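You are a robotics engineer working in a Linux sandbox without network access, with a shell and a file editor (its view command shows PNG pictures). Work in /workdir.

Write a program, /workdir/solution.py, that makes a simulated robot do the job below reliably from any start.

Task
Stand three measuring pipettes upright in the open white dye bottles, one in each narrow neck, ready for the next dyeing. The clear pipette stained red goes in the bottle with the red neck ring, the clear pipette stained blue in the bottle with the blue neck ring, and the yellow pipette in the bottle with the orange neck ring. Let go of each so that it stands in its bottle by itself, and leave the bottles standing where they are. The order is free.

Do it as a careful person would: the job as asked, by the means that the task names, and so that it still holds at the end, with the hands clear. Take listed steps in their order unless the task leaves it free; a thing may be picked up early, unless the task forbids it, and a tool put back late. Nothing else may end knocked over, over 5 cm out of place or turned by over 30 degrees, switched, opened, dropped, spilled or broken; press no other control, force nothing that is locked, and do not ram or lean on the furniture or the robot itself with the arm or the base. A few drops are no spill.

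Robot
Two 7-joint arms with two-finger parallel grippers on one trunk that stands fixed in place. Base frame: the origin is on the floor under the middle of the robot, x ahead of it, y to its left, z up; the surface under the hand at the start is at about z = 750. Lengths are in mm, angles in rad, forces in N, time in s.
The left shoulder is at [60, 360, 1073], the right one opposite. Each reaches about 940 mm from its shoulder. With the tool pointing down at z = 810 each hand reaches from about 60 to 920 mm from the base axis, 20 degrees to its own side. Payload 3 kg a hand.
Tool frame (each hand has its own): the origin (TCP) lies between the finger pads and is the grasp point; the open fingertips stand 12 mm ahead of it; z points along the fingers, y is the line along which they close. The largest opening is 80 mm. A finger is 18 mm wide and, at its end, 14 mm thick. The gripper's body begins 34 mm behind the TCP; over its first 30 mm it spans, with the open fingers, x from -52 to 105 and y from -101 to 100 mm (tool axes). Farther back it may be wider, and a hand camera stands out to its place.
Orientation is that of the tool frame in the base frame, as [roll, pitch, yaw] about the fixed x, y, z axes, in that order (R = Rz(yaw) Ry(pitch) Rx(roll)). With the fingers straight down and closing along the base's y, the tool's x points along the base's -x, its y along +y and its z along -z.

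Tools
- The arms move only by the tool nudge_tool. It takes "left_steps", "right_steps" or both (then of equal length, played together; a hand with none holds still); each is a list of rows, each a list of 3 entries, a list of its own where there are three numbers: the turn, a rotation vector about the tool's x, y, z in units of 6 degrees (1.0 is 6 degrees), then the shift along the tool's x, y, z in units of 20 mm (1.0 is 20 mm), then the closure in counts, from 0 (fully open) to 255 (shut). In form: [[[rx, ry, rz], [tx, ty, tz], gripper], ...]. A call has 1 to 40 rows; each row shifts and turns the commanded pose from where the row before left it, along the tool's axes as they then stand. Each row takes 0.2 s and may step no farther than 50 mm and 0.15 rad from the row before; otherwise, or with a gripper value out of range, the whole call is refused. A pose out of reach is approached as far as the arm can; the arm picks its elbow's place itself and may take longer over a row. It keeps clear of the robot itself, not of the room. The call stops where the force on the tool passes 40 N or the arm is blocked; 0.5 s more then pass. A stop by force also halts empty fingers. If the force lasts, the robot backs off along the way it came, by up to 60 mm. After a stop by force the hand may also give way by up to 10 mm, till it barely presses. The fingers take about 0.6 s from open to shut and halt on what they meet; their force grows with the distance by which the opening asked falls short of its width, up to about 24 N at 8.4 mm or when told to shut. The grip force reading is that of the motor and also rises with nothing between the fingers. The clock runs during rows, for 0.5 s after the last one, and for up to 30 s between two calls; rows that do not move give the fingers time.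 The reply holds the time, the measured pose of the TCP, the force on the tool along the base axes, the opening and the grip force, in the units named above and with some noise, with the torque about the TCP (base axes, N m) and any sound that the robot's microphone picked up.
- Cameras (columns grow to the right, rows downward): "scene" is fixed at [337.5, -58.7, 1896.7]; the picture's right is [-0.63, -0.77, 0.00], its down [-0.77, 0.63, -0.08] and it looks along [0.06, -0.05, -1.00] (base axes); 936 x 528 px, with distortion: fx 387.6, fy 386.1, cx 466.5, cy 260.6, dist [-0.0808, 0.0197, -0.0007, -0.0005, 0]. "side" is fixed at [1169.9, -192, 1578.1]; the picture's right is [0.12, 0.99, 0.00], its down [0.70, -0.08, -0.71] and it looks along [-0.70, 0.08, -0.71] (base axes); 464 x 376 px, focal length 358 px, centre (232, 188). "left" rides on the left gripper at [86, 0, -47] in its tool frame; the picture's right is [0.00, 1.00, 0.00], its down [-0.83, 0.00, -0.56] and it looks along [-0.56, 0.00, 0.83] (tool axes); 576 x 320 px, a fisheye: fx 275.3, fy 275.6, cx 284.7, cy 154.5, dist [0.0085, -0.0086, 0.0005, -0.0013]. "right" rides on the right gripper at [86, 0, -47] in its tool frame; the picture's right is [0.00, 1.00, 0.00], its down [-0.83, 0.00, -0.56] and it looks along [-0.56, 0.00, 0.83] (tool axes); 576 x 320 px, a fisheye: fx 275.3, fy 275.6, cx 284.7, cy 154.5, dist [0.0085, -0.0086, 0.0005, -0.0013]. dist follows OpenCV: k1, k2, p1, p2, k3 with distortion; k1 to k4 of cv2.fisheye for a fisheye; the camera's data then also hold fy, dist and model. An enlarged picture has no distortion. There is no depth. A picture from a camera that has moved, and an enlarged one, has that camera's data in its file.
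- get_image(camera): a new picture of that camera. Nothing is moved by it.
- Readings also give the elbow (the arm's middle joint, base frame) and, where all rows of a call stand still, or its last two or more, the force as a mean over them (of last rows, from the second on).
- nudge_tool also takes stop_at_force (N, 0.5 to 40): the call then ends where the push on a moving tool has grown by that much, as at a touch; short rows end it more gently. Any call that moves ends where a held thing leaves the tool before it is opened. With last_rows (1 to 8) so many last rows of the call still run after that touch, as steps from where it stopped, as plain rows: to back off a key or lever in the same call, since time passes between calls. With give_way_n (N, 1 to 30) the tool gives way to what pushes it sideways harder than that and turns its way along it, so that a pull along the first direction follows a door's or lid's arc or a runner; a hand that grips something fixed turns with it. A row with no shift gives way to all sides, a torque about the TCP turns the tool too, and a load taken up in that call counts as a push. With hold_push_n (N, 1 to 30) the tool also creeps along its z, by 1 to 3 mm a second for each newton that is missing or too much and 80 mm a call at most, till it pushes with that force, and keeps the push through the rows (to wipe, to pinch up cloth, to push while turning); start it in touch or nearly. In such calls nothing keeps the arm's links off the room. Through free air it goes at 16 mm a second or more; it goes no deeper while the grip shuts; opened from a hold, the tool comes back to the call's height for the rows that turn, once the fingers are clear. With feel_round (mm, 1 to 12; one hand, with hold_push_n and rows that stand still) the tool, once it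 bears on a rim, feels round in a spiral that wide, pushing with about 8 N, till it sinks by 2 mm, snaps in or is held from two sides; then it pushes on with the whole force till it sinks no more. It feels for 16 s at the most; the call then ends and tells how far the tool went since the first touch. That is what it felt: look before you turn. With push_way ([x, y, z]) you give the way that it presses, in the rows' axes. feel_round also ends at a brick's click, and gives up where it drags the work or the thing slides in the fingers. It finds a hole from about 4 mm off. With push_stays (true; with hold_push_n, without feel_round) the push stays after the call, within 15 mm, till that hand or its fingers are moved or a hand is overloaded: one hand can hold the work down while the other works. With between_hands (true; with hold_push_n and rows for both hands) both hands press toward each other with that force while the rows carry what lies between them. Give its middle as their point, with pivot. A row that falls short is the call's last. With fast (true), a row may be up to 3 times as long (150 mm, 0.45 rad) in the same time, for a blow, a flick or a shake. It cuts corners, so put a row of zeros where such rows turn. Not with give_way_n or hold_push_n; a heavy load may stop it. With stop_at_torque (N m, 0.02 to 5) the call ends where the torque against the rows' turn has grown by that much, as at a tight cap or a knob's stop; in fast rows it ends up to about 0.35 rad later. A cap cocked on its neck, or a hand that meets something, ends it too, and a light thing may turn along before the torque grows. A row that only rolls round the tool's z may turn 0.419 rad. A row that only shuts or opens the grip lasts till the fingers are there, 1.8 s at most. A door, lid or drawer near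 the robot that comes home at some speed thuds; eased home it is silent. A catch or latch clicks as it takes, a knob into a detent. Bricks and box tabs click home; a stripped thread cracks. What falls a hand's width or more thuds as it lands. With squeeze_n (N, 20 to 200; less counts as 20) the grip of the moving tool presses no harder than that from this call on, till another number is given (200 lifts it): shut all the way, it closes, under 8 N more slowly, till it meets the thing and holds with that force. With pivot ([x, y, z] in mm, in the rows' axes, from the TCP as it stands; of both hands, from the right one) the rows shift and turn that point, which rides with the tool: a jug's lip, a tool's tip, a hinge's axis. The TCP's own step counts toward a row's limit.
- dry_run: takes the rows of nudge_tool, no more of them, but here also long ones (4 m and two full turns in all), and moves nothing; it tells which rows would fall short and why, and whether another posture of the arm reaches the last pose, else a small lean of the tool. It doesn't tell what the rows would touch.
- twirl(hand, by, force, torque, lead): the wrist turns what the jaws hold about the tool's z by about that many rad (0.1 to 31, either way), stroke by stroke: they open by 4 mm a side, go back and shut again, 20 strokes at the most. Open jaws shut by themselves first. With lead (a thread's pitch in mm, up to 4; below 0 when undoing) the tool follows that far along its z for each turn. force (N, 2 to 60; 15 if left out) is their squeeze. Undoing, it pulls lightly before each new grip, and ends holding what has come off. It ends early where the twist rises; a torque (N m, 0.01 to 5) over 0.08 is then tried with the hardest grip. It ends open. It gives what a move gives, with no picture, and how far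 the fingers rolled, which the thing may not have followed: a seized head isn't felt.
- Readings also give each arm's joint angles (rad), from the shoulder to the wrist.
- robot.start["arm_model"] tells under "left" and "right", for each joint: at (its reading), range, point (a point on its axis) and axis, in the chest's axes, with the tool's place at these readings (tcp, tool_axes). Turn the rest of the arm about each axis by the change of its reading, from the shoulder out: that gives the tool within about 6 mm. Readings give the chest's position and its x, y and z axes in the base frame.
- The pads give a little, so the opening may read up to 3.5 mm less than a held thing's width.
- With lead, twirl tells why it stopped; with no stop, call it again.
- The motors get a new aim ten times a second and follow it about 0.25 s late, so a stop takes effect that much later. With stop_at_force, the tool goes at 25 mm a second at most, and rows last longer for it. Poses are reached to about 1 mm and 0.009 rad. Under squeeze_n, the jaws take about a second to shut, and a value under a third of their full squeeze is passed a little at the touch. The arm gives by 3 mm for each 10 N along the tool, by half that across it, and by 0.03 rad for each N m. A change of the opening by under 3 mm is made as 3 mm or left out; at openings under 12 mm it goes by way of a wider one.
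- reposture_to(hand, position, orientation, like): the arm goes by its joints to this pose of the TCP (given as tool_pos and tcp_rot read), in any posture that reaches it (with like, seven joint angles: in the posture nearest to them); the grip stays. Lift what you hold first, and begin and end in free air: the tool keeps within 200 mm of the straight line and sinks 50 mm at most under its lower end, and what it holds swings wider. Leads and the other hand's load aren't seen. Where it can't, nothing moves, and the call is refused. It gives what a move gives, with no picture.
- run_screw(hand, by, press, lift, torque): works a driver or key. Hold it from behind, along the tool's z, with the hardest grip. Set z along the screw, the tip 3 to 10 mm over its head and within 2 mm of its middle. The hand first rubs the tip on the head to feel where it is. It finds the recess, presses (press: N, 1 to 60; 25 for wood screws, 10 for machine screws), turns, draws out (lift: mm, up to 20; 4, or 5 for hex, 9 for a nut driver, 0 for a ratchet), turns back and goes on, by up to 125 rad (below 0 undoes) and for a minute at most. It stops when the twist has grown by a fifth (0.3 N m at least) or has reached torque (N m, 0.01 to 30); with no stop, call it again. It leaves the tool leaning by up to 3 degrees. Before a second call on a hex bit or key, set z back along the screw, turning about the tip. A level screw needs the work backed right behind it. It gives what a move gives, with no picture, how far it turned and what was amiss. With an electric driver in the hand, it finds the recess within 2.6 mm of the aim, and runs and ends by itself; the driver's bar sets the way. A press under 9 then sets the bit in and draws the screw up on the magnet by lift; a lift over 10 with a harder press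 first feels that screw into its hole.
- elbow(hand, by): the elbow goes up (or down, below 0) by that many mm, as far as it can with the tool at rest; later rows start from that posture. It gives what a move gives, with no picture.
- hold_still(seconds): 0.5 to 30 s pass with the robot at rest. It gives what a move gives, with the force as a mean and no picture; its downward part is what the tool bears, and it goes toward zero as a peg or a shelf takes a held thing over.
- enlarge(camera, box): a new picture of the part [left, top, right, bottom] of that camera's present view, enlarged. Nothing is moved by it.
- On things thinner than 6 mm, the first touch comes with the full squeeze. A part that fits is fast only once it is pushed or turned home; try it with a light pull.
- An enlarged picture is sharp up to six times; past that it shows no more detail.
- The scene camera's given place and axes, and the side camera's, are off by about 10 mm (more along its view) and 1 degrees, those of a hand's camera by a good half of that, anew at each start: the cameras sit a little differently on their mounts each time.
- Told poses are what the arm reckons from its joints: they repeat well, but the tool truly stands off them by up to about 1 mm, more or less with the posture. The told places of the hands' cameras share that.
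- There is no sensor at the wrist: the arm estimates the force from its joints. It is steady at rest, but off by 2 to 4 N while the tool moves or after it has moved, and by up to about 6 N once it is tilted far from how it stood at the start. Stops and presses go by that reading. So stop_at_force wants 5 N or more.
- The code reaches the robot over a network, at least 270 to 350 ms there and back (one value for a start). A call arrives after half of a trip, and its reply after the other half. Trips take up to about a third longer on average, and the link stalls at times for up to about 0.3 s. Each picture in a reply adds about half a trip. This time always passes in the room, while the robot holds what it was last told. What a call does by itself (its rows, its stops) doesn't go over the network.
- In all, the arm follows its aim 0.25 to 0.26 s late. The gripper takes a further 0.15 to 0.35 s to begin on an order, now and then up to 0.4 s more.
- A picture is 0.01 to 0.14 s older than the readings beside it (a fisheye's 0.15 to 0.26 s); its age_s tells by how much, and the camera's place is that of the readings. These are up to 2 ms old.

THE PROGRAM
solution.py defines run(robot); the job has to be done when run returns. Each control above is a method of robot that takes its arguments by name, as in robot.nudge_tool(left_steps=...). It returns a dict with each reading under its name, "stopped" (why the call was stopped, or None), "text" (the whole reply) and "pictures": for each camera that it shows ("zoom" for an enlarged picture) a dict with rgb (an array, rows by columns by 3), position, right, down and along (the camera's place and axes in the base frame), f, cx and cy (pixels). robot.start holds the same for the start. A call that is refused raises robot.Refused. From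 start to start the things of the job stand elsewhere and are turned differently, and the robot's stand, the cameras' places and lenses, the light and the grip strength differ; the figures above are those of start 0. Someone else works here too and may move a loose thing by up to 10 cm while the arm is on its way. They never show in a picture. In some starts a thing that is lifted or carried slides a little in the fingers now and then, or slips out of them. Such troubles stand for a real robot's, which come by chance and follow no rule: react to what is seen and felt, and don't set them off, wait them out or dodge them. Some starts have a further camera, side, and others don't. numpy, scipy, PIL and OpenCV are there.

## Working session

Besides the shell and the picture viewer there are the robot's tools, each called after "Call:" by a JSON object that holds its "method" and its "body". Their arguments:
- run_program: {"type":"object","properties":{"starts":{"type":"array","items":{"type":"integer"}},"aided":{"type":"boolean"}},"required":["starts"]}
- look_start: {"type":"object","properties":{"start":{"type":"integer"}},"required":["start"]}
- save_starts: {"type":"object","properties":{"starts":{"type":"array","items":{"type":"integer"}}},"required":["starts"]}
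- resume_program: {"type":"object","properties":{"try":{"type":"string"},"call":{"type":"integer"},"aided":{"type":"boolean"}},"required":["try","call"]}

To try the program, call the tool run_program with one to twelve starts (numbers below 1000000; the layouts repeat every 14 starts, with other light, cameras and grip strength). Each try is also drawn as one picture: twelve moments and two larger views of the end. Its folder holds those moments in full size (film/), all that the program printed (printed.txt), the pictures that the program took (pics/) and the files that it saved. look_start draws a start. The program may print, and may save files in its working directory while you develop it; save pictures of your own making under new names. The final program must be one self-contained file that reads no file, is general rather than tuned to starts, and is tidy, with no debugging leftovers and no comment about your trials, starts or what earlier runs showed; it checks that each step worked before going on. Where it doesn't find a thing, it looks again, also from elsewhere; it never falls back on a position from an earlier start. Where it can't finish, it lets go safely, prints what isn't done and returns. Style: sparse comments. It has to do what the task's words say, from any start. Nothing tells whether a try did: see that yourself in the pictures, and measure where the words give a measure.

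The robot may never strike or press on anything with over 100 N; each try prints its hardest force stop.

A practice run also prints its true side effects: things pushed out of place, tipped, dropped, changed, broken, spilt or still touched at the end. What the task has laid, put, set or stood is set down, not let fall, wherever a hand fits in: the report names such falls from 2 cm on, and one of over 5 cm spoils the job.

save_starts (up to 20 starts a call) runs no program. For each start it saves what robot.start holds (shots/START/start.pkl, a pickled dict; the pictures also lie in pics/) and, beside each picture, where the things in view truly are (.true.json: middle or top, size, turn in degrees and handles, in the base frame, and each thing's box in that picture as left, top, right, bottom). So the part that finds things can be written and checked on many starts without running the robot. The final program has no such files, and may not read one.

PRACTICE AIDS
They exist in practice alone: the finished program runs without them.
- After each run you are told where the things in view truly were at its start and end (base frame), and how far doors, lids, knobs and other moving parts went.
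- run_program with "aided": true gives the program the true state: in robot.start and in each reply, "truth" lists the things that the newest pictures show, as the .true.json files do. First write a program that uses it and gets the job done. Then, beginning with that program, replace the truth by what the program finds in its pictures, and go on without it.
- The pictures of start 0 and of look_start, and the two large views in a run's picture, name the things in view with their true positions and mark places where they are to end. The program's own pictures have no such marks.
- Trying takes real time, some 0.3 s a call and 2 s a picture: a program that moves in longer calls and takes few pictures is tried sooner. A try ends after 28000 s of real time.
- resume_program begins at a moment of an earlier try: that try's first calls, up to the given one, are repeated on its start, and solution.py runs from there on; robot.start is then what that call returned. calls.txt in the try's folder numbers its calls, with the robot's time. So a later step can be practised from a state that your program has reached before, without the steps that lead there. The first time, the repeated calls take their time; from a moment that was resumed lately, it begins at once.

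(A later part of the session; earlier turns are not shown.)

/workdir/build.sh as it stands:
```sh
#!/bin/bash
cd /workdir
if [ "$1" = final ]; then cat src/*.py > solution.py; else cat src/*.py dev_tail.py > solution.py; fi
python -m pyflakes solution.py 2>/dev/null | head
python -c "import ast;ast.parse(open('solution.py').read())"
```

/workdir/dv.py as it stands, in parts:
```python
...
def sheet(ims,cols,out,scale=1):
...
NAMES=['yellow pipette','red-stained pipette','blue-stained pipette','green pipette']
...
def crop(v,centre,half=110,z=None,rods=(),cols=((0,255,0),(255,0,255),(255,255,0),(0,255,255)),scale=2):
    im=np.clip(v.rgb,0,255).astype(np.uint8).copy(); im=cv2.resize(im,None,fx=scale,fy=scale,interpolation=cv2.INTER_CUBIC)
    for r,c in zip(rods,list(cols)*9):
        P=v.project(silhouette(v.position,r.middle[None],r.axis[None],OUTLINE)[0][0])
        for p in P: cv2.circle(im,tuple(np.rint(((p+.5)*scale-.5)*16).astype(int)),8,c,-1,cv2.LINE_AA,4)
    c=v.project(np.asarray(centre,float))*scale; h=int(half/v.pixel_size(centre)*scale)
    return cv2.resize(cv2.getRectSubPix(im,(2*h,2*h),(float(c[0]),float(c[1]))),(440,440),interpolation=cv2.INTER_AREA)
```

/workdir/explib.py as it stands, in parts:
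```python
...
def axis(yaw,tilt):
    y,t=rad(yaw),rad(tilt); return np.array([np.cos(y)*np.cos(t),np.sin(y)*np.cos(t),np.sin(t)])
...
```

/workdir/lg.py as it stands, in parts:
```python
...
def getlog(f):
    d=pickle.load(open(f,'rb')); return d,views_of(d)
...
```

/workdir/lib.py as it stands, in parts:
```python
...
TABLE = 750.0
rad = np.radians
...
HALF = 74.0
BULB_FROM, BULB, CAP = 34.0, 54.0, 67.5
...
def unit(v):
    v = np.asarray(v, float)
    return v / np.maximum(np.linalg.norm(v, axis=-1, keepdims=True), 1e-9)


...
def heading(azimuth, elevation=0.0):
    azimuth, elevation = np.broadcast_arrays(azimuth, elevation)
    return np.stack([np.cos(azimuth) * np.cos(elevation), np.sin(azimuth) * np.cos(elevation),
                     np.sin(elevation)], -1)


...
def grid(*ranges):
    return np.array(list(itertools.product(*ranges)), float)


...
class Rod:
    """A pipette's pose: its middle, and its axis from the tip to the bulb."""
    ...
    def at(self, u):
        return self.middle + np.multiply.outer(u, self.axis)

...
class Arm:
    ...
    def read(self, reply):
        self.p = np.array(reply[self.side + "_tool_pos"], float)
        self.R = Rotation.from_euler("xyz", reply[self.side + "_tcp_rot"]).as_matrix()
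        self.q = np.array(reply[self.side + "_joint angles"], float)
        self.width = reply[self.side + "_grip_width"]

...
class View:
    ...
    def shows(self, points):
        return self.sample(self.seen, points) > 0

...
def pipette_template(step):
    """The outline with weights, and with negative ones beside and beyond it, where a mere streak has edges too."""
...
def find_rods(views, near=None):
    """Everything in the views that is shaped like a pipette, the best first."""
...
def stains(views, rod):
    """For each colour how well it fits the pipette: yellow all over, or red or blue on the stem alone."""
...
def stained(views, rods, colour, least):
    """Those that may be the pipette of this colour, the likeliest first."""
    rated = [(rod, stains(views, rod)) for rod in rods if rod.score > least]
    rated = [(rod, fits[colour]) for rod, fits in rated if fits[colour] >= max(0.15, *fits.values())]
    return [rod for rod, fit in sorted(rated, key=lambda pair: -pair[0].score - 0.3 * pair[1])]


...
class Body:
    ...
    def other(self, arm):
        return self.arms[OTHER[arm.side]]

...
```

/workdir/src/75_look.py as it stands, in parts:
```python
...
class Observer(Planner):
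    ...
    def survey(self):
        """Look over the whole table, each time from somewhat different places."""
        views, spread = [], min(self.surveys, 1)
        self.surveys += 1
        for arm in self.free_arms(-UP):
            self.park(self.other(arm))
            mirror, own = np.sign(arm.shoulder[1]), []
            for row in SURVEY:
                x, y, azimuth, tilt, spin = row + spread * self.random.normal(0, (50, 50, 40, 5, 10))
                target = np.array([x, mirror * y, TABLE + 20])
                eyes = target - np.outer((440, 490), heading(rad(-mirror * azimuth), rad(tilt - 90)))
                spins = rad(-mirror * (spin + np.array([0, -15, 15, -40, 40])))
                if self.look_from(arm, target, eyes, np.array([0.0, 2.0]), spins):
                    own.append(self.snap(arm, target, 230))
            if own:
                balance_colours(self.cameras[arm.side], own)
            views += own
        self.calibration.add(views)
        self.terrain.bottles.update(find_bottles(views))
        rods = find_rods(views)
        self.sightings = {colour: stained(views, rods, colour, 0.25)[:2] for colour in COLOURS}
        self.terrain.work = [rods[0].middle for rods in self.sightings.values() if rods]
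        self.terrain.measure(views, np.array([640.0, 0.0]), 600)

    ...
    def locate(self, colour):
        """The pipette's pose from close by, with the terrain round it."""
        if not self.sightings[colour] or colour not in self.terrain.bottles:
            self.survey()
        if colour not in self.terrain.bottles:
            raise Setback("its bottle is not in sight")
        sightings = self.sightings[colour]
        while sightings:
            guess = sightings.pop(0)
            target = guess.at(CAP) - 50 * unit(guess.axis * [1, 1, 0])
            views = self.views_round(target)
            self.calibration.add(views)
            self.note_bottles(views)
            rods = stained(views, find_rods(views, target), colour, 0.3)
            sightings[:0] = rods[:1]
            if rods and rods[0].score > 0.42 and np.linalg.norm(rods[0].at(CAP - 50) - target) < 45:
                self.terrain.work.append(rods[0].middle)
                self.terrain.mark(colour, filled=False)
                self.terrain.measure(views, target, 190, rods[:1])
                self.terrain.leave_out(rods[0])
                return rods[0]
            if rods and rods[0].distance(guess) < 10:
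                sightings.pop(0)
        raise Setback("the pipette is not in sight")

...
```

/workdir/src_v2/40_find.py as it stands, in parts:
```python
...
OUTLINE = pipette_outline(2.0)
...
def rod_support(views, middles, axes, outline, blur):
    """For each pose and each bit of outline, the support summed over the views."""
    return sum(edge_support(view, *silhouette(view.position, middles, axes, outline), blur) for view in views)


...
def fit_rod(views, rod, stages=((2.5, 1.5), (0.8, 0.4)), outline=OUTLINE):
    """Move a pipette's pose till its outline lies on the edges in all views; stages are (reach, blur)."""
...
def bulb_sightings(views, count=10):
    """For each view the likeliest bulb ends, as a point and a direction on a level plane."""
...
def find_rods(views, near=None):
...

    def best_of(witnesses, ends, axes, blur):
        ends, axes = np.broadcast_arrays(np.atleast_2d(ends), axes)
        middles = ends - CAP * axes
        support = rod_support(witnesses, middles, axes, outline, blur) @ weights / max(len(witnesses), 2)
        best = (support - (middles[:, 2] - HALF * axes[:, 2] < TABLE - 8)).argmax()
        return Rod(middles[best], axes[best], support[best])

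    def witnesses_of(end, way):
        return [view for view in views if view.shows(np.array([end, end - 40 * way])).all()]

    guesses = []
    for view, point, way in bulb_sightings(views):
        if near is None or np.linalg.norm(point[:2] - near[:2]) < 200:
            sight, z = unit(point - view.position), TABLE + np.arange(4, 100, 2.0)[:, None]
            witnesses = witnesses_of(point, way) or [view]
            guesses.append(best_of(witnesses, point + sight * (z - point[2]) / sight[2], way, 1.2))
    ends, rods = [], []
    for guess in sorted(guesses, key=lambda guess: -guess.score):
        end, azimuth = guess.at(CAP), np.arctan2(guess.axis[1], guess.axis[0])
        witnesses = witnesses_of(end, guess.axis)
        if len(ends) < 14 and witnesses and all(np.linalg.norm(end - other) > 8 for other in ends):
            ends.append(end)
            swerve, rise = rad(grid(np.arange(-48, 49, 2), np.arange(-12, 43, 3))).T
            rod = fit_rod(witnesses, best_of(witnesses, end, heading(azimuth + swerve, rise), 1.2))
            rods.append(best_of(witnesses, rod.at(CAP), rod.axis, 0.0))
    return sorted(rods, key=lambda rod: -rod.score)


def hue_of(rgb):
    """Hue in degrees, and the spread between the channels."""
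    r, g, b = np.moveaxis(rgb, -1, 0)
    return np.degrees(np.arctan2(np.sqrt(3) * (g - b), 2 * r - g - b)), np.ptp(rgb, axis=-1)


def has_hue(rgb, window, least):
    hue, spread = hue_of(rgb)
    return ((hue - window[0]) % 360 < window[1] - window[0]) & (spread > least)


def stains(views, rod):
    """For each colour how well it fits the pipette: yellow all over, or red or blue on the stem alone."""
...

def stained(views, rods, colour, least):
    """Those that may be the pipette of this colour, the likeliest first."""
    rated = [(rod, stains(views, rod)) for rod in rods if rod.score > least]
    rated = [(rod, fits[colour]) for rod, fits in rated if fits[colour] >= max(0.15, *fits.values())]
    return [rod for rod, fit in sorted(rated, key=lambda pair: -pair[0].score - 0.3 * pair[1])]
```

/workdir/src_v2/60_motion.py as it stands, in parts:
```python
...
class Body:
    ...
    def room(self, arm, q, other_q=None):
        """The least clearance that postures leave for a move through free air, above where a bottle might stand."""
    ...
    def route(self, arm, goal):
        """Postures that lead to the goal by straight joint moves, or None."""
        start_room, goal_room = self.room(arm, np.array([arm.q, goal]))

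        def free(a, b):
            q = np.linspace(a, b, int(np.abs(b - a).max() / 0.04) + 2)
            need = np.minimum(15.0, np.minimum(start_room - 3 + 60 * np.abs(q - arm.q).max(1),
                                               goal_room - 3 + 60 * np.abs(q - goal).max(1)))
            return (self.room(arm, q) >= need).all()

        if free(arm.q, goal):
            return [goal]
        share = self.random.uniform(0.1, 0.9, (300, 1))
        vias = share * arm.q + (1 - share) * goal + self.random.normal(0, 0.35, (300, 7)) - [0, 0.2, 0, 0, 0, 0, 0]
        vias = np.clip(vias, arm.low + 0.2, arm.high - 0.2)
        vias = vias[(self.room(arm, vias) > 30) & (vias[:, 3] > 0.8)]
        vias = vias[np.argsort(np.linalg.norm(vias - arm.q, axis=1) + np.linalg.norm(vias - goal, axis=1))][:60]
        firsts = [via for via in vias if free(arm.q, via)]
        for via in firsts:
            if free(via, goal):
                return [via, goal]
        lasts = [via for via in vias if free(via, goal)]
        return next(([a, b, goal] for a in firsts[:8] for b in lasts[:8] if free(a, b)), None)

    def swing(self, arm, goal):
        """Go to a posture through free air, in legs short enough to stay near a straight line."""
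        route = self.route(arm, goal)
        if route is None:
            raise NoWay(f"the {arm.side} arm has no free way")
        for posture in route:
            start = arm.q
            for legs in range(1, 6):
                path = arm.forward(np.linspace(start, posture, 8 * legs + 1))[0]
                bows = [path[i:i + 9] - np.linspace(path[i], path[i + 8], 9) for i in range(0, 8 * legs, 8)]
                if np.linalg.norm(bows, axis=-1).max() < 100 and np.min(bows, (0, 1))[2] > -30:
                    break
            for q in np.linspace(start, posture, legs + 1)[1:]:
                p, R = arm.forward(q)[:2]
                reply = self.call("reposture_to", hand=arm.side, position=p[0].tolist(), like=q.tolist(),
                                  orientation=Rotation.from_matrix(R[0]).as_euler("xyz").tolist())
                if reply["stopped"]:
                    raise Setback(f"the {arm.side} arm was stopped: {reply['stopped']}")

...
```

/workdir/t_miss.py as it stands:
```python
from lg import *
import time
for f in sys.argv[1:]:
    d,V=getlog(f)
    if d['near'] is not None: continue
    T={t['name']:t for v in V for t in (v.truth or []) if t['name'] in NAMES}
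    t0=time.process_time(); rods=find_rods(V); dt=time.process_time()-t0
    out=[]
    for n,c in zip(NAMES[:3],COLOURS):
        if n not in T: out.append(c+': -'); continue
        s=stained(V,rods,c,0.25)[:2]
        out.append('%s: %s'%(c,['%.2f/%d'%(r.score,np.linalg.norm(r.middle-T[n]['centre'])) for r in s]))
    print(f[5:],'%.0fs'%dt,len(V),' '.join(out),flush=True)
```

```bash
cd /workdir; export OMP_NUM_THREADS=1 OPENBLAS_NUM_THREADS=1; python - <<'E'
p='src/40_find.py'; s=open(p).read()
a=s.index("    def best_of(witnesses, ends, axes, blur):"); b=s.index("def hue_of")
s=s[:a]+'''    def witnesses_of(end, way):
        return [view for view in views if view.shows(np.array([end, end - 40 * way])).all()] or views[:1]

    def best_of(witnesses, ends, axes, blur):
        ends, axes = np.broadcast_arrays(np.atleast_2d(ends), axes)
        middles = ends - CAP * axes
        support = rod_support(witnesses, middles, axes, outline, blur) @ weights / max(len(witnesses), 2)
        best = (support - (middles[:, 2] - HALF * axes[:, 2] < TABLE - 8)).argmax()
        return Rod(middles[best], axes[best], support[best])

    def distinct(rods, count):
        kept = []
        for rod in sorted(rods, key=lambda rod: -rod.score):
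            if all(np.linalg.norm(rod.at(CAP) - other.at(CAP)) > 8 for other in kept):
                kept.append(rod)
        return [(rod, witnesses_of(rod.at(CAP), rod.axis)) for rod in kept[:count]]

    ends, turned, rods = [], [], []
    for view, point, way in bulb_sightings(views):
        if near is None or np.linalg.norm(point[:2] - near[:2]) < 200:
            sight, z = unit(point - view.position), TABLE + np.arange(4, 100, 2.0)[:, None]
            ends.append(best_of(witnesses_of(point, way), point + sight * (z - point[2]) / sight[2], way, 1.2))
    swerve, rise = rad(grid(np.arange(-48, 49, 2), np.arange(-12, 43, 3))).T
    for rod, witnesses in distinct(ends, 60):
        azimuth = np.arctan2(rod.axis[1], rod.axis[0])
        turned.append(best_of(witnesses, rod.at(CAP), heading(azimuth + swerve, rise), 1.2))
    for rod, witnesses in distinct(turned, 16):
        rod = fit_rod(witnesses, rod)
        rods.append(best_of(witnesses, rod.at(CAP), rod.axis, 0.0))
    return [rod for rod, _ in distinct(rods, 16)]


'''+s[b:]
open(p,'w').write(s)
E
python t_miss.py runs/01[2-9]_*/log_0[0-3]*_rods.pkl
```

```text
012_start16/log_022_rods.pkl 8s 10 yellow: ['0.62/2'] red: ['0.54/3'] blue: ['0.54/3']
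012_start20/log_022_rods.pkl 8s 10 yellow: ['0.64/1', '0.27/3'] red: ['0.52/1'] blue: ['0.50/4', '0.40/151']
017_start16/log_022_rods.pkl 8s 10 yellow: ['0.61/2'] red: ['0.58/2'] blue: ['0.55/3', '0.26/213']
017_start21/log_022_rods.pkl 8s 10 yellow: ['0.58/1'] red: ['0.57/3'] blue: ['0.51/1']
018_start30/log_022_rods.pkl 7s 10 yellow: ['0.71/1'] red: ['0.59/0'] blue: ['0.55/3']
018_start31/log_022_rods.pkl 8s 10 yellow: ['0.56/0'] red: ['0.59/1'] blue: ['0.46/2', '0.27/212']
018_start32/log_022_rods.pkl 8s 10 yellow: ['0.62/1'] red: ['0.58/2'] blue: ['0.53/2', '0.30/131']
018_start38/log_022_rods.pkl 7s 10 yellow: ['0.53/1'] red: ['0.53/8'] blue: ['0.51/3']
019_start29/log_022_rods.pkl 8s 10 yellow: ['0.60/1'] red: ['0.62/2'] blue: ['0.54/1', '0.26/24']
019_start36/log_022_rods.pkl 8s 10 yellow: ['0.69/2'] red: ['0.61/1', '0.38/492'] blue: ['0.55/0', '0.26/218']
019_start39/log_022_rods.pkl 8s 10 yellow: ['0.69/1'] red: ['0.62/1', '0.43/493'] blue: ['0.54/0', '0.28/216']
019_start41/log_022_rods.pkl 8s 10 yellow: ['0.60/2'] red: ['0.70/1'] blue: ['0.35/155']
```

```bash
cd /workdir; export OMP_NUM_THREADS=1 OPENBLAS_NUM_THREADS=1; python - <<'E'
p='src/40_find.py'; s=open(p).read()
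a=s.index("    swerve, rise = rad(grid(np.arange(-48"); b=s.index("    for rod, witnesses in distinct(turned")
s=s[:a]+'''    swerve, rise, pivot = grid(rad(np.arange(-48, 49, 2.5)), rad(np.arange(-12, 43, 4.5)), (CAP, CAP - 7, BULB)).T
    for rod, witnesses in distinct(ends, 60):
        axes = heading(np.arctan2(rod.axis[1], rod.axis[0]) + swerve, rise)
        turned.append(best_of(witnesses, rod.at(pivot) + (CAP - pivot)[:, None] * axes, axes, 1.2))
'''+s[b:]
open(p,'w').write(s)
E
python t_miss.py runs/01[2-9]_*/log_0[0-3]*_rods.pkl
```

```text
012_start16/log_022_rods.pkl 9s 10 yellow: ['0.62/2'] red: ['0.54/3'] blue: ['0.51/10', '0.27/220']
012_start20/log_022_rods.pkl 9s 10 yellow: ['0.64/1', '0.26/4'] red: ['0.52/1'] blue: ['0.50/6', '0.38/150']
017_start16/log_022_rods.pkl 9s 10 yellow: ['0.61/2'] red: ['0.58/2'] blue: ['0.51/10', '0.26/213']
017_start21/log_022_rods.pkl 9s 10 yellow: ['0.58/1'] red: ['0.57/3'] blue: []
018_start30/log_022_rods.pkl 9s 10 yellow: ['0.72/1'] red: ['0.59/0'] blue: ['0.55/3', '0.26/209']
018_start31/log_022_rods.pkl 9s 10 yellow: ['0.56/0'] red: ['0.59/1'] blue: ['0.42/7', '0.25/216']
018_start32/log_022_rods.pkl 8s 10 yellow: ['0.62/1'] red: ['0.58/2'] blue: ['0.53/2', '0.30/131']
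018_start38/log_022_rods.pkl 8s 10 yellow: ['0.53/1'] red: ['0.54/7'] blue: ['0.51/3']
019_start29/log_022_rods.pkl 8s 10 yellow: ['0.60/1'] red: ['0.63/2'] blue: ['0.54/1']
019_start36/log_022_rods.pkl 8s 10 yellow: ['0.69/2'] red: ['0.61/1', '0.39/493'] blue: ['0.55/0', '0.26/218']
019_start39/log_022_rods.pkl 8s 10 yellow: ['0.69/1'] red: ['0.62/1', '0.43/493'] blue: ['0.54/0', '0.25/218']
019_start41/log_022_rods.pkl 8s 10 yellow: ['0.60/2'] red: ['0.70/1'] blue: ['0.40/148']
```

```bash
cd /workdir; export OMP_NUM_THREADS=1 OPENBLAS_NUM_THREADS=1; cat > t_miss3.py <<'E'
from lg import *
ims=[]
for f,name in (('runs/017_start21/log_022_rods.pkl',NAMES[2]),('runs/019_start41/log_022_rods.pkl',NAMES[2])):
    d,views=getlog(f)
    T={t['name']:t for v in views for t in (v.truth or [])}
    t=T[name]; b=T[name+' bulb']
    tr=Rod(t['centre'],np.array(b['centre'])-t['centre'])
    W=[v for v in views if v.shows(tr.at(np.array([CAP,20]))).all()]
    tf=fit_rod(W,tr)
    outline, weights = pipette_template(5.0)
    sc=lambda r,bl:(rod_support(W,r.middle[None],r.axis[None],outline,bl)@weights/max(len(W),2))[0]
    print(f,'true fit',tf.middle,tf.axis,tf.score,[sc(tf,b) for b in (0,0.6,1.2)])
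    rods=[r for r in find_rods(views) if np.linalg.norm(r.at(BULB)-tr.at(BULB))<40]
    for r in rods: print('   ',r.middle,r.axis,r.score,r.at(CAP)-tf.at(CAP),[sc(r,b) for b in (0,0.6,1.2)],stains(views,r))
    ims+=[crop(v,tf.middle,100,rods=rods[:2]) for v in W[:3]]
sheet(ims,3,'v/a.png')
E
python t_miss3.py
```

```text
runs/017_start21/log_022_rods.pkl true fit [ 870.89 -184.54  799.52] [-0.06  1.    0.  ] 0.46898548270087553 [np.float64(0.5083938640025798), np.float64(0.4652760014149196), np.float64(0.3595502964341168)]
    [ 873.94 -183.8   805.76] [-0.11  0.99 -0.09] 0.4364429774847236 [-0.29  0.18 -0.19] [np.float64(0.4364429774847236), np.float64(0.40328982595795676), np.float64(0.2995082759593498)] {'red': np.float64(0.0), 'blue': np.float64(0.0), 'yellow': np.float64(0.0)}
runs/019_start41/log_022_rods.pkl true fit [ 921.59 -183.67  799.9 ] [-0.06  1.    0.  ] 0.4548610081892368 [np.float64(0.5132031847117541), np.float64(0.4529469770633478), np.float64(0.32456657963826047)]
```

View /workdir/v/a.png

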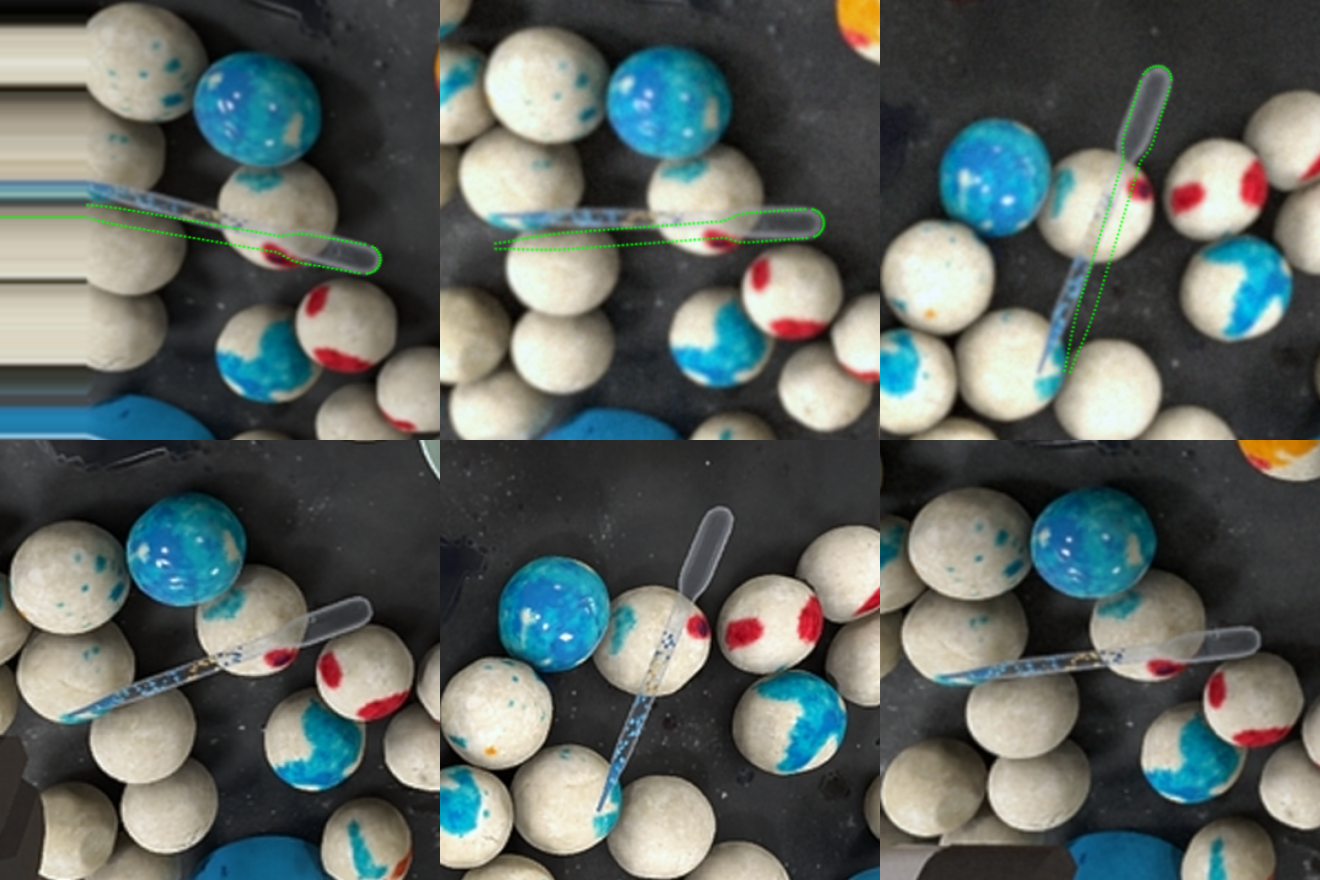

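```bash
cd /workdir; export OMP_NUM_THREADS=1 OPENBLAS_NUM_THREADS=1; python - <<'E'
p='src/40_find.py'; s=open(p).read()
a=s.index("    ends, turned, rods = [], [], []"); b=s.index("def hue_of")
s=s[:a]+'''    def swivelled(rod, witnesses, swerves, rises, pivots, blur):
        swerve, rise, pivot = grid(rad(swerves), rises, pivots).T
        axes = heading(np.arctan2(rod.axis[1], rod.axis[0]) + swerve, rise)
        return best_of(witnesses, rod.at(pivot) + (CAP - pivot)[:, None] * axes, axes, blur)

    def refined(rod, witnesses):
        rod = fit_rod(witnesses, rod, ((2.5, 1.2), (0.8, 0.4)), OUTLINE[OUTLINE[:, 0] > 0])
        rises = np.arcsin(rod.axis[2]) + rad(np.arange(-14, 15, 2))
        rod = swivelled(rod, witnesses, np.arange(-12, 13), rises, (CAP, BULB), 0.6)
        rod = fit_rod(witnesses, rod, ((1.0, 0.6), (0.6, 0.4)))
        return best_of(witnesses, rod.at(CAP), rod.axis, 0.0)

    rods = []
    for view, point, way in bulb_sightings(views):
        if near is None or np.linalg.norm(point[:2] - near[:2]) < 200:
            sight, z = unit(point - view.position), TABLE + np.arange(4, 100, 2.0)[:, None]
            rods.append(best_of(witnesses_of(point, way), point + sight * (z - point[2]) / sight[2], way, 1.2))
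    rods = [swivelled(*seen, np.arange(-48, 49, 2.5), rad(np.arange(-12, 43, 4.5)), (CAP, CAP - 7, BULB), 1.2)
            for seen in distinct(rods, 60)]
    rods = [refined(*seen) for seen in distinct(rods, 24)]
    return [rod for rod, _ in distinct(rods, 24)]


'''+s[b:]
open(p,'w').write(s)
E
python t_miss.py runs/01[2-9]_*/log_0[0-3]*_rods.pkl
```

```text
012_start16/log_022_rods.pkl 15s 10 yellow: ['0.62/2'] red: ['0.54/3'] blue: ['0.54/3', '0.29/127']
012_start20/log_022_rods.pkl 15s 10 yellow: ['0.64/1', '0.27/3'] red: ['0.52/1', '0.28/223'] blue: ['0.50/4', '0.30/105']
017_start16/log_022_rods.pkl 15s 10 yellow: ['0.61/2'] red: ['0.58/2'] blue: ['0.55/3', '0.26/213']
017_start21/log_022_rods.pkl 13s 10 yellow: ['0.58/1'] red: ['0.57/3'] blue: ['0.51/2', '0.28/110']
018_start30/log_022_rods.pkl 12s 10 yellow: ['0.72/1'] red: ['0.59/0'] blue: ['0.55/3']
018_start31/log_022_rods.pkl 13s 10 yellow: ['0.56/0', '0.27/6'] red: ['0.59/2'] blue: ['0.46/1', '0.26/216']
018_start32/log_022_rods.pkl 11s 10 yellow: ['0.62/1'] red: ['0.58/2'] blue: ['0.53/2', '0.30/131']
018_start38/log_022_rods.pkl 10s 10 yellow: ['0.53/1'] red: ['0.54/7'] blue: ['0.51/3', '0.25/221']
019_start29/log_022_rods.pkl 12s 10 yellow: ['0.60/1'] red: ['0.63/2'] blue: ['0.54/1', '0.27/23']
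019_start36/log_022_rods.pkl 11s 10 yellow: ['0.69/2'] red: ['0.61/1', '0.38/493'] blue: ['0.55/0', '0.29/215']
019_start39/log_022_rods.pkl 11s 10 yellow: ['0.69/1'] red: ['0.62/1', '0.44/493'] blue: ['0.54/0', '0.28/215']
019_start41/log_022_rods.pkl 11s 10 yellow: ['0.60/2'] red: ['0.71/1'] blue: ['0.41/147', '0.42/29']
```

```bash
cd /workdir; export OMP_NUM_THREADS=1 OPENBLAS_NUM_THREADS=1; cat > t_miss4.py <<'E'
from lg import *
ims=[]
for f,name in (('runs/019_start41/log_022_rods.pkl',NAMES[2]),):
    d,views=getlog(f)
    rods=stained(views,find_rods(views),'blue',0.25)[:2]
    for r in rods:
        W=[v for v in views if v.shows(r.at(np.array([CAP,20]))).all()]
        print(r.middle,r.axis,r.score,stains(views,r),len(W))
        ims+=[crop(v,r.middle,100,rods=[r]) for v in (W*3)[:3]]
sheet(ims,3,'v/a.png')
E
python t_miss4.py
```

```text
[ 880.77 -322.11  764.6 ] [-0.03 -1.   -0.05] 0.4087869827074166 {'red': np.float64(0.0), 'blue': np.float64(0.30868055555555557), 'yellow': np.float64(0.0)} 2
[ 939.98 -175.85  778.03] [-0.34  0.88  0.33] 0.4193493325917826 {'red': np.float64(0.0), 'blue': np.float64(0.1513888888888889), 'yellow': np.float64(0.0)} 3
```

View /workdir/v/a.png

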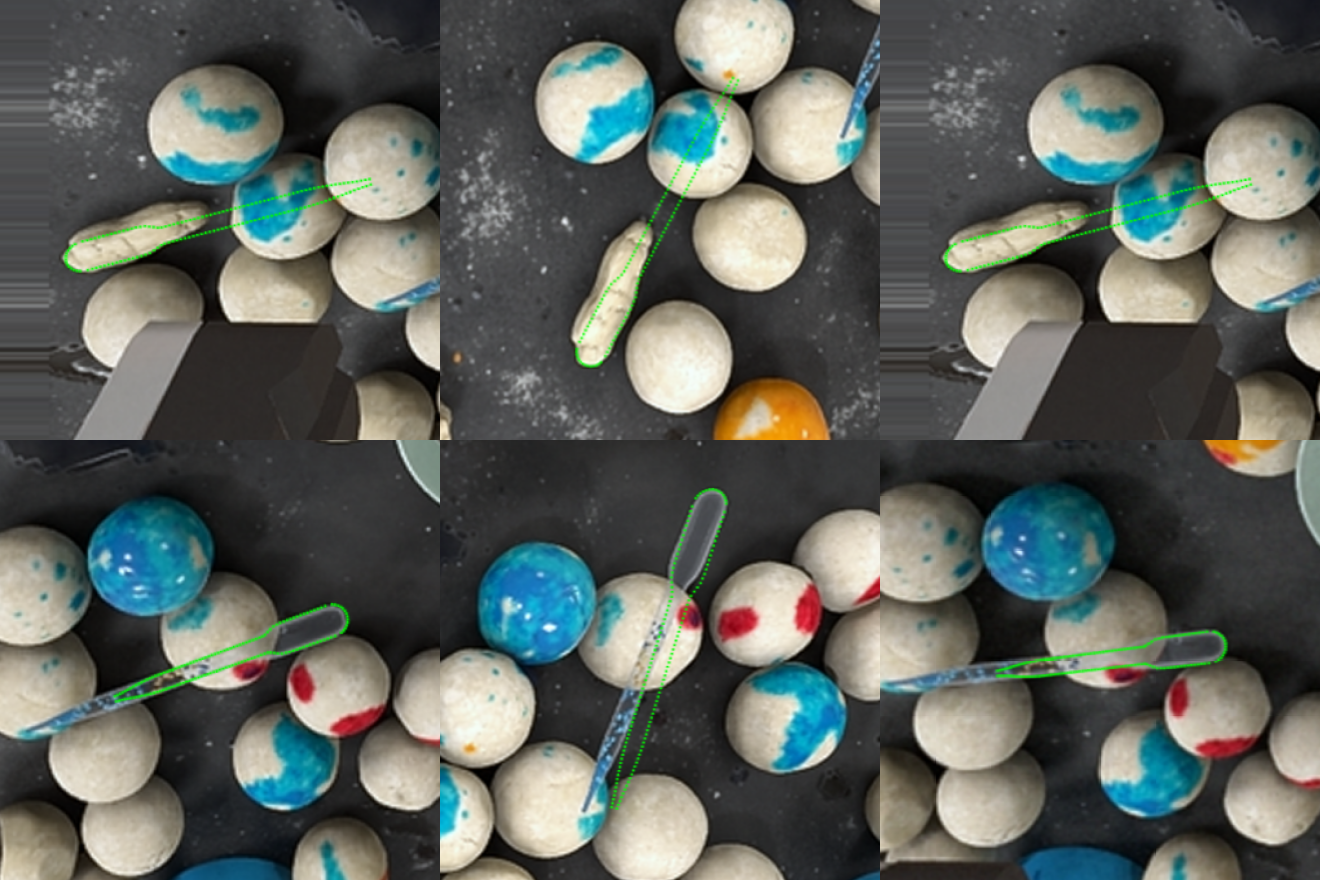

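```bash
cd /workdir; export OMP_NUM_THREADS=1 OPENBLAS_NUM_THREADS=1; python - <<'E'
p='src/40_find.py'; s=open(p).read()
a=s.index("    def swivelled(rod"); b=s.index("def hue_of")
s=s[:a]+'''    def swivelled(rod, witnesses, step, pivots, blur):
        swerve, rise, pivot = grid(rad(step * np.arange(-20, 21)), rad(np.arange(-12, 43, 2 * step)), pivots).T
        axes = heading(np.arctan2(rod.axis[1], rod.axis[0]) + swerve, rise)
        return best_of(witnesses, rod.at(pivot) + (CAP - pivot)[:, None] * axes, axes, blur)

    def refined(rod, witnesses):
        rod = fit_rod(witnesses, rod, ((2.5, 1.2), (0.8, 0.4)), OUTLINE[OUTLINE[:, 0] > BULB_FROM])
        rod = fit_rod(witnesses, swivelled(rod, witnesses, 1.1, (CAP, CAP - 7), 0.6), ((1.0, 0.6), (0.6, 0.4)))
        return best_of(witnesses, rod.at(CAP), rod.axis, 0.0)

    rods = []
    for view, point, way in bulb_sightings(views):
        if near is None or np.linalg.norm(point[:2] - near[:2]) < 200:
            sight, z = unit(point - view.position), TABLE + np.arange(4, 100, 2.0)[:, None]
            rods.append(best_of(witnesses_of(point, way), point + sight * (z - point[2]) / sight[2], way, 1.2))
    rods = [swivelled(*seen, 2.4, (CAP, CAP - 7, BULB), 1.2) for seen in distinct(rods, 60)]
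    rods = [refined(*seen) for seen in distinct(rods, 20)]
    return [rod for rod, _ in distinct(rods, 20)]


'''+s[b:]
a=s.index("def stained(")
s=s[:a]+'''def stained(views, rods, colour):
    """Those that may be the pipette of this colour, scored by shape and stain together, the likeliest first."""
    rated = [(rod, stains(views, rod)) for rod in rods if rod.score > 0.25]
    rods = [Rod(rod.middle, rod.axis, rod.score + 0.3 * fits[colour])
            for rod, fits in rated if fits[colour] >= max(0.15, *fits.values())]
    return sorted(rods, key=lambda rod: -rod.score)
'''
open(p,'w').write(s)
p='src/75_look.py'; s=open(p).read()
s=s.replace("stained(views, rods, colour, 0.25)[:2]","stained(views, rods, colour)[:2]")
s=s.replace('''            rods = stained(views, find_rods(views, target), colour, 0.3)
            sightings[:0] = rods[:1]
            if rods and rods[0].score > 0.42 and''','''            rods = [rod for rod in stained(views, find_rods(views, target), colour) if rod.score > 0.42]
            sightings[:0] = rods[:1]
            if rods and rods[0].score > 0.56 and''')
open(p,'w').write(s)
E
sed -i "s/stained(V,rods,c,0.25)/stained(V,rods,c)/; s/    if d\['near'\] is not None: continue//; s/rods=find_rods(V)/rods=find_rods(V,d['near'])/" t_miss.py
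python t_miss.py runs/01[2-9]_*/log_0[0-2]*_rods.pkl
```

```text
012_start16/log_022_rods.pkl 14s 10 yellow: ['0.92/2'] red: ['0.82/3'] blue: ['0.81/3', '0.47/214']
012_start20/log_022_rods.pkl 15s 10 yellow: ['0.94/1', '0.37/7'] red: ['0.80/1'] blue: ['0.78/4', '0.44/150']
017_start16/log_022_rods.pkl 15s 10 yellow: ['0.91/2'] red: ['0.85/2'] blue: ['0.82/3', '0.48/214']
017_start21/log_022_rods.pkl 13s 10 yellow: ['0.88/1'] red: ['0.84/3'] blue: ['0.78/1']
018_start30/log_022_rods.pkl 12s 10 yellow: ['1.02/1'] red: ['0.86/0'] blue: ['0.82/3', '0.39/209']
018_start31/log_022_rods.pkl 14s 10 yellow: ['0.86/0'] red: ['0.86/2'] blue: ['0.74/2', '0.52/209']
018_start32/log_022_rods.pkl 15s 10 yellow: ['0.92/1'] red: ['0.87/2'] blue: ['0.80/2']
018_start38/log_022_rods.pkl 14s 10 yellow: ['0.83/1'] red: ['0.77/7'] blue: ['0.79/3']
019_start29/log_022_rods.pkl 14s 10 yellow: ['0.90/1'] red: ['0.87/2'] blue: ['0.81/1', '0.39/23']
019_start36/log_022_rods.pkl 12s 10 yellow: ['0.99/2'] red: ['0.90/1', '0.53/477'] blue: ['0.78/0', '0.42/215']
019_start39/log_022_rods.pkl 12s 10 yellow: ['0.99/1'] red: ['0.90/1', '0.49/494'] blue: ['0.79/0', '0.45/212']
019_start41/log_022_rods.pkl 13s 10 yellow: ['0.90/2'] red: ['0.95/1'] blue: ['0.49/147']
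```

```bash
cd /workdir; export OMP_NUM_THREADS=1 OPENBLAS_NUM_THREADS=1; python t_miss.py $(ls runs/01[7-9]_*/log_*_rods.pkl | grep -v log_022)
```

```text
017_start16/log_030_rods.pkl 7s 4 yellow: ['0.92/1'] red: [] blue: []
017_start16/log_053_rods.pkl 5s 4 yellow: [] red: ['0.93/1'] blue: ['0.64/2']
017_start16/log_123_rods.pkl 7s 4 yellow: [] red: ['0.36/562', '0.33/337'] blue: ['0.84/2', '0.42/147']
017_start16/log_190_rods.pkl 6s 4 yellow: ['0.93/1', '0.49/21'] red: [] blue: []
017_start16/log_228_rods.pkl 6s 4 yellow: ['0.93/0'] red: [] blue: []
017_start16/log_238_rods.pkl 7s 4 yellow: ['0.94/0'] red: [] blue: []
017_start16/log_278_rods.pkl 9s 4 yellow: ['0.87/0'] red: [] blue: []
017_start21/log_031_rods.pkl 8s 4 yellow: ['0.98/1', '0.67/9'] red: ['0.53/530', '0.47/506'] blue: []
017_start21/log_071_rods.pkl 5s 4 yellow: - red: ['0.91/1'] blue: ['0.65/2']
017_start21/log_121_rods.pkl 7s 4 yellow: - red: [] blue: ['0.80/1', '0.47/148']
018_start30/log_031_rods.pkl 5s 4 yellow: ['1.03/1'] red: [] blue: []
018_start30/log_084_rods.pkl 6s 4 yellow: [] red: ['0.98/1'] blue: ['0.70/1']
018_start30/log_131_rods.pkl 7s 4 yellow: [] red: [] blue: ['0.87/1']
018_start31/log_031_rods.pkl 8s 4 yellow: ['1.01/0', '0.52/5'] red: [] blue: []
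018_start31/log_092_rods.pkl 6s 4 yellow: [] red: ['0.92/1'] blue: ['0.63/1']
018_start31/log_158_rods.pkl 7s 4 yellow: [] red: ['0.36/564'] blue: ['0.86/1', '0.44/148']
018_start32/log_031_rods.pkl 5s 4 yellow: ['1.06/1'] red: [] blue: []
018_start32/log_083_rods.pkl 6s 4 yellow: [] red: ['0.97/0'] blue: ['0.70/2']
018_start32/log_132_rods.pkl 8s 4 yellow: [] red: ['0.36/567'] blue: ['0.85/0', '0.36/221']
018_start38/log_031_rods.pkl 7s 4 yellow: ['0.90/1'] red: [] blue: []
018_start38/log_070_rods.pkl 6s 4 yellow: [] red: ['0.87/2'] blue: ['0.64/1']
018_start38/log_095_rods.pkl 7s 4 yellow: [] red: ['0.45/264'] blue: ['0.83/2', '0.46/18']
018_start38/log_174_rods.pkl 8s 4 yellow: [] red: ['0.94/2'] blue: []
019_start29/log_035_rods.pkl 9s 6 yellow: ['0.96/1'] red: [] blue: []
019_start29/log_082_rods.pkl 10s 6 yellow: [] red: ['0.95/1', '0.34/85'] blue: ['0.71/0']
019_start29/log_145_rods.pkl 13s 6 yellow: [] red: ['0.44/460', '0.44/570'] blue: ['0.87/1']
019_start36/log_034_rods.pkl 14s 6 yellow: ['1.02/2'] red: [] blue: []
019_start36/log_092_rods.pkl 15s 6 yellow: [] red: ['0.95/1'] blue: ['0.60/2']
019_start36/log_143_rods.pkl 16s 6 yellow: [] red: ['0.42/460'] blue: ['0.85/1', '0.37/156']
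019_start39/log_035_rods.pkl 13s 6 yellow: ['1.04/1'] red: [] blue: []
019_start39/log_076_rods.pkl 11s 6 yellow: [] red: ['0.90/1'] blue: ['0.60/0']
019_start39/log_127_rods.pkl 13s 6 yellow: [] red: ['0.40/460', '0.40/578'] blue: ['0.86/0', '0.42/153']
019_start41/log_034_rods.pkl 12s 6 yellow: ['0.93/2'] red: ['0.43/489'] blue: []
019_start41/log_082_rods.pkl 8s 6 yellow: [] red: ['0.94/1'] blue: ['0.72/1']
019_start41/log_139_rods.pkl 9s 7 yellow: [] red: [] blue: []
019_start41/log_171_rods.pkl 12s 10 yellow: [] red: ['0.56/458', '0.50/451'] blue: ['0.82/1', '0.51/224']
019_start41/log_186_rods.pkl 13s 6 yellow: [] red: ['0.38/461'] blue: ['0.86/1', '0.36/154']
```

```bash
cd /workdir; export OMP_NUM_THREADS=1 OPENBLAS_NUM_THREADS=1; sed -i 's/rods\[0\].score > 0.56/rods[0].score > 0.62/' src/75_look.py; cat > t_miss5.py <<'E'
from lg import *
d,views=getlog('runs/019_start41/log_022_rods.pkl')
true=Rod([921.59,-183.67,799.9],[-0.06,1,0])
of=lib.fit_rod
def fr(W,rod,*a):
    r=of(W,rod,*a)
    if np.linalg.norm(rod.at(BULB)-true.at(BULB))<25: print('in',rod.at(CAP)-true.at(CAP),rod.axis,'%.2f'%rod.score,'out',r.at(CAP)-true.at(CAP),r.axis,'%.2f'%r.score)
    return r
lib.fit_rod=fr
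for r in find_rods(views):
    if np.linalg.norm(r.at(BULB)-true.at(BULB))<25: print(r.middle,r.axis,r.score,stains(views,r))
E
python t_miss5.py
```

```text
(no output)
```

```bash
cd /workdir; export OMP_NUM_THREADS=1 OPENBLAS_NUM_THREADS=1; python - <<'E'
p='src/60_motion.py'; s=open(p).read()
a=s.index("        if free(arm.q, goal):"); b=s.index("    def swing(")
s=s[:a]+'''        def detour(spread):
            share = self.random.uniform(0.1, 0.9, (300, 1))
            vias = share * arm.q + (1 - share) * goal + self.random.normal([0, -0.2, 0, 0, 0, 0, 0], spread, (300, 7))
            vias = np.clip(vias, arm.low + 0.2, arm.high - 0.2)
            vias = vias[(self.room(arm, vias) > 30) & (vias[:, 3] > 0.8)]
            vias = vias[np.argsort(np.linalg.norm(vias - arm.q, axis=1) + np.linalg.norm(vias - goal, axis=1))][:60]
            firsts = [via for via in vias if free(arm.q, via)]
            for via in firsts:
                if free(via, goal):
                    return [via, goal]
            lasts = [via for via in vias if free(via, goal)]
            return next(([a, b, goal] for a in firsts[:8] for b in lasts[:8] if free(a, b)), None)

        return [goal] if free(arm.q, goal) else detour(0.35) or detour(0.6)

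'''+s[b:]
open(p,'w').write(s)
E
grep -n "no free way" -B12 -A6 runs/019_start39/notes.txt | cut -c1-200; ./build.sh
```

```text
87-[141  410s] hover right 0s cost 2.01 depth 40.0 z [-0.69, 0.69, -0.24]
88-[142  411s]   grip left 80.0 80.0
89-[148  421s] fit_load 0.4s right 0.46 m=[-9.2 -0.5  2.7] a=[-0.967, 0.031, -0.251] shift 2.9 w 6.6 base [340.7 -50.4 963.3] each [0.44, 0.48]
90-[148  421s] bottles {'blue': [340.8, -49.9, 866.4]}
91-[148  421s] way [  0.1   0.4 -62.2]
92-[149  424s]   slide right True [343.6 -53.3 937.5] err [-0.3  0.4 -0.6] F [3.2, -2.7, -0.2]
93-[150  424s] bottle check [-0.1  0.1  0. ] 0.53
94-[150  424s] stray 0.0 score 0.54
95-[151  428s]   slide right True [344.  -53.8 893.1] err [ 0.1 -0.1  0.3] F [1.3, -0.8, -0.9]
96-[152  428s] bottle check [-0.1  0.1  0. ] 0.48
97-[152  428s] stray 0.8 score 0.53
98-[153  432s]   grip left 36.0 35.0
99:[153  432s] come_in SETBACK the left arm has no free way
100-[154  434s]   grip left 36.0 35.0
101:[157  442s] hand_over SETBACK the left arm has no free way
102:[157  442s] stand SETBACK the left arm has no free way
103-[158  444s]   slide right True [343.2 -54.5 993.1] err [-0.5 -0.6 -0. ] F [2.9, -1.8, -0.3]
104-[158  444s] recover done
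105-[159  447s]   slide right True [343.5 -53.7 954.5] err [-0.1  0.3  0.3] F [3.1, -2.8, -0.3]
106-[159  447s] hover right 0s cost 2.08 depth 40.0 z [-0.66, 0.71, -0.25]
107-[160  449s]   grip left 80.0 80.0
108-[165  459s] fit_load 0.4s right 0.44 m=[-8.1 -0.1  3.4] a=[-0.969, 0.001, -0.246] shift 2.9 w 6.6 base [340.2 -49.6 961.4] each [0.37, 0.51]
```

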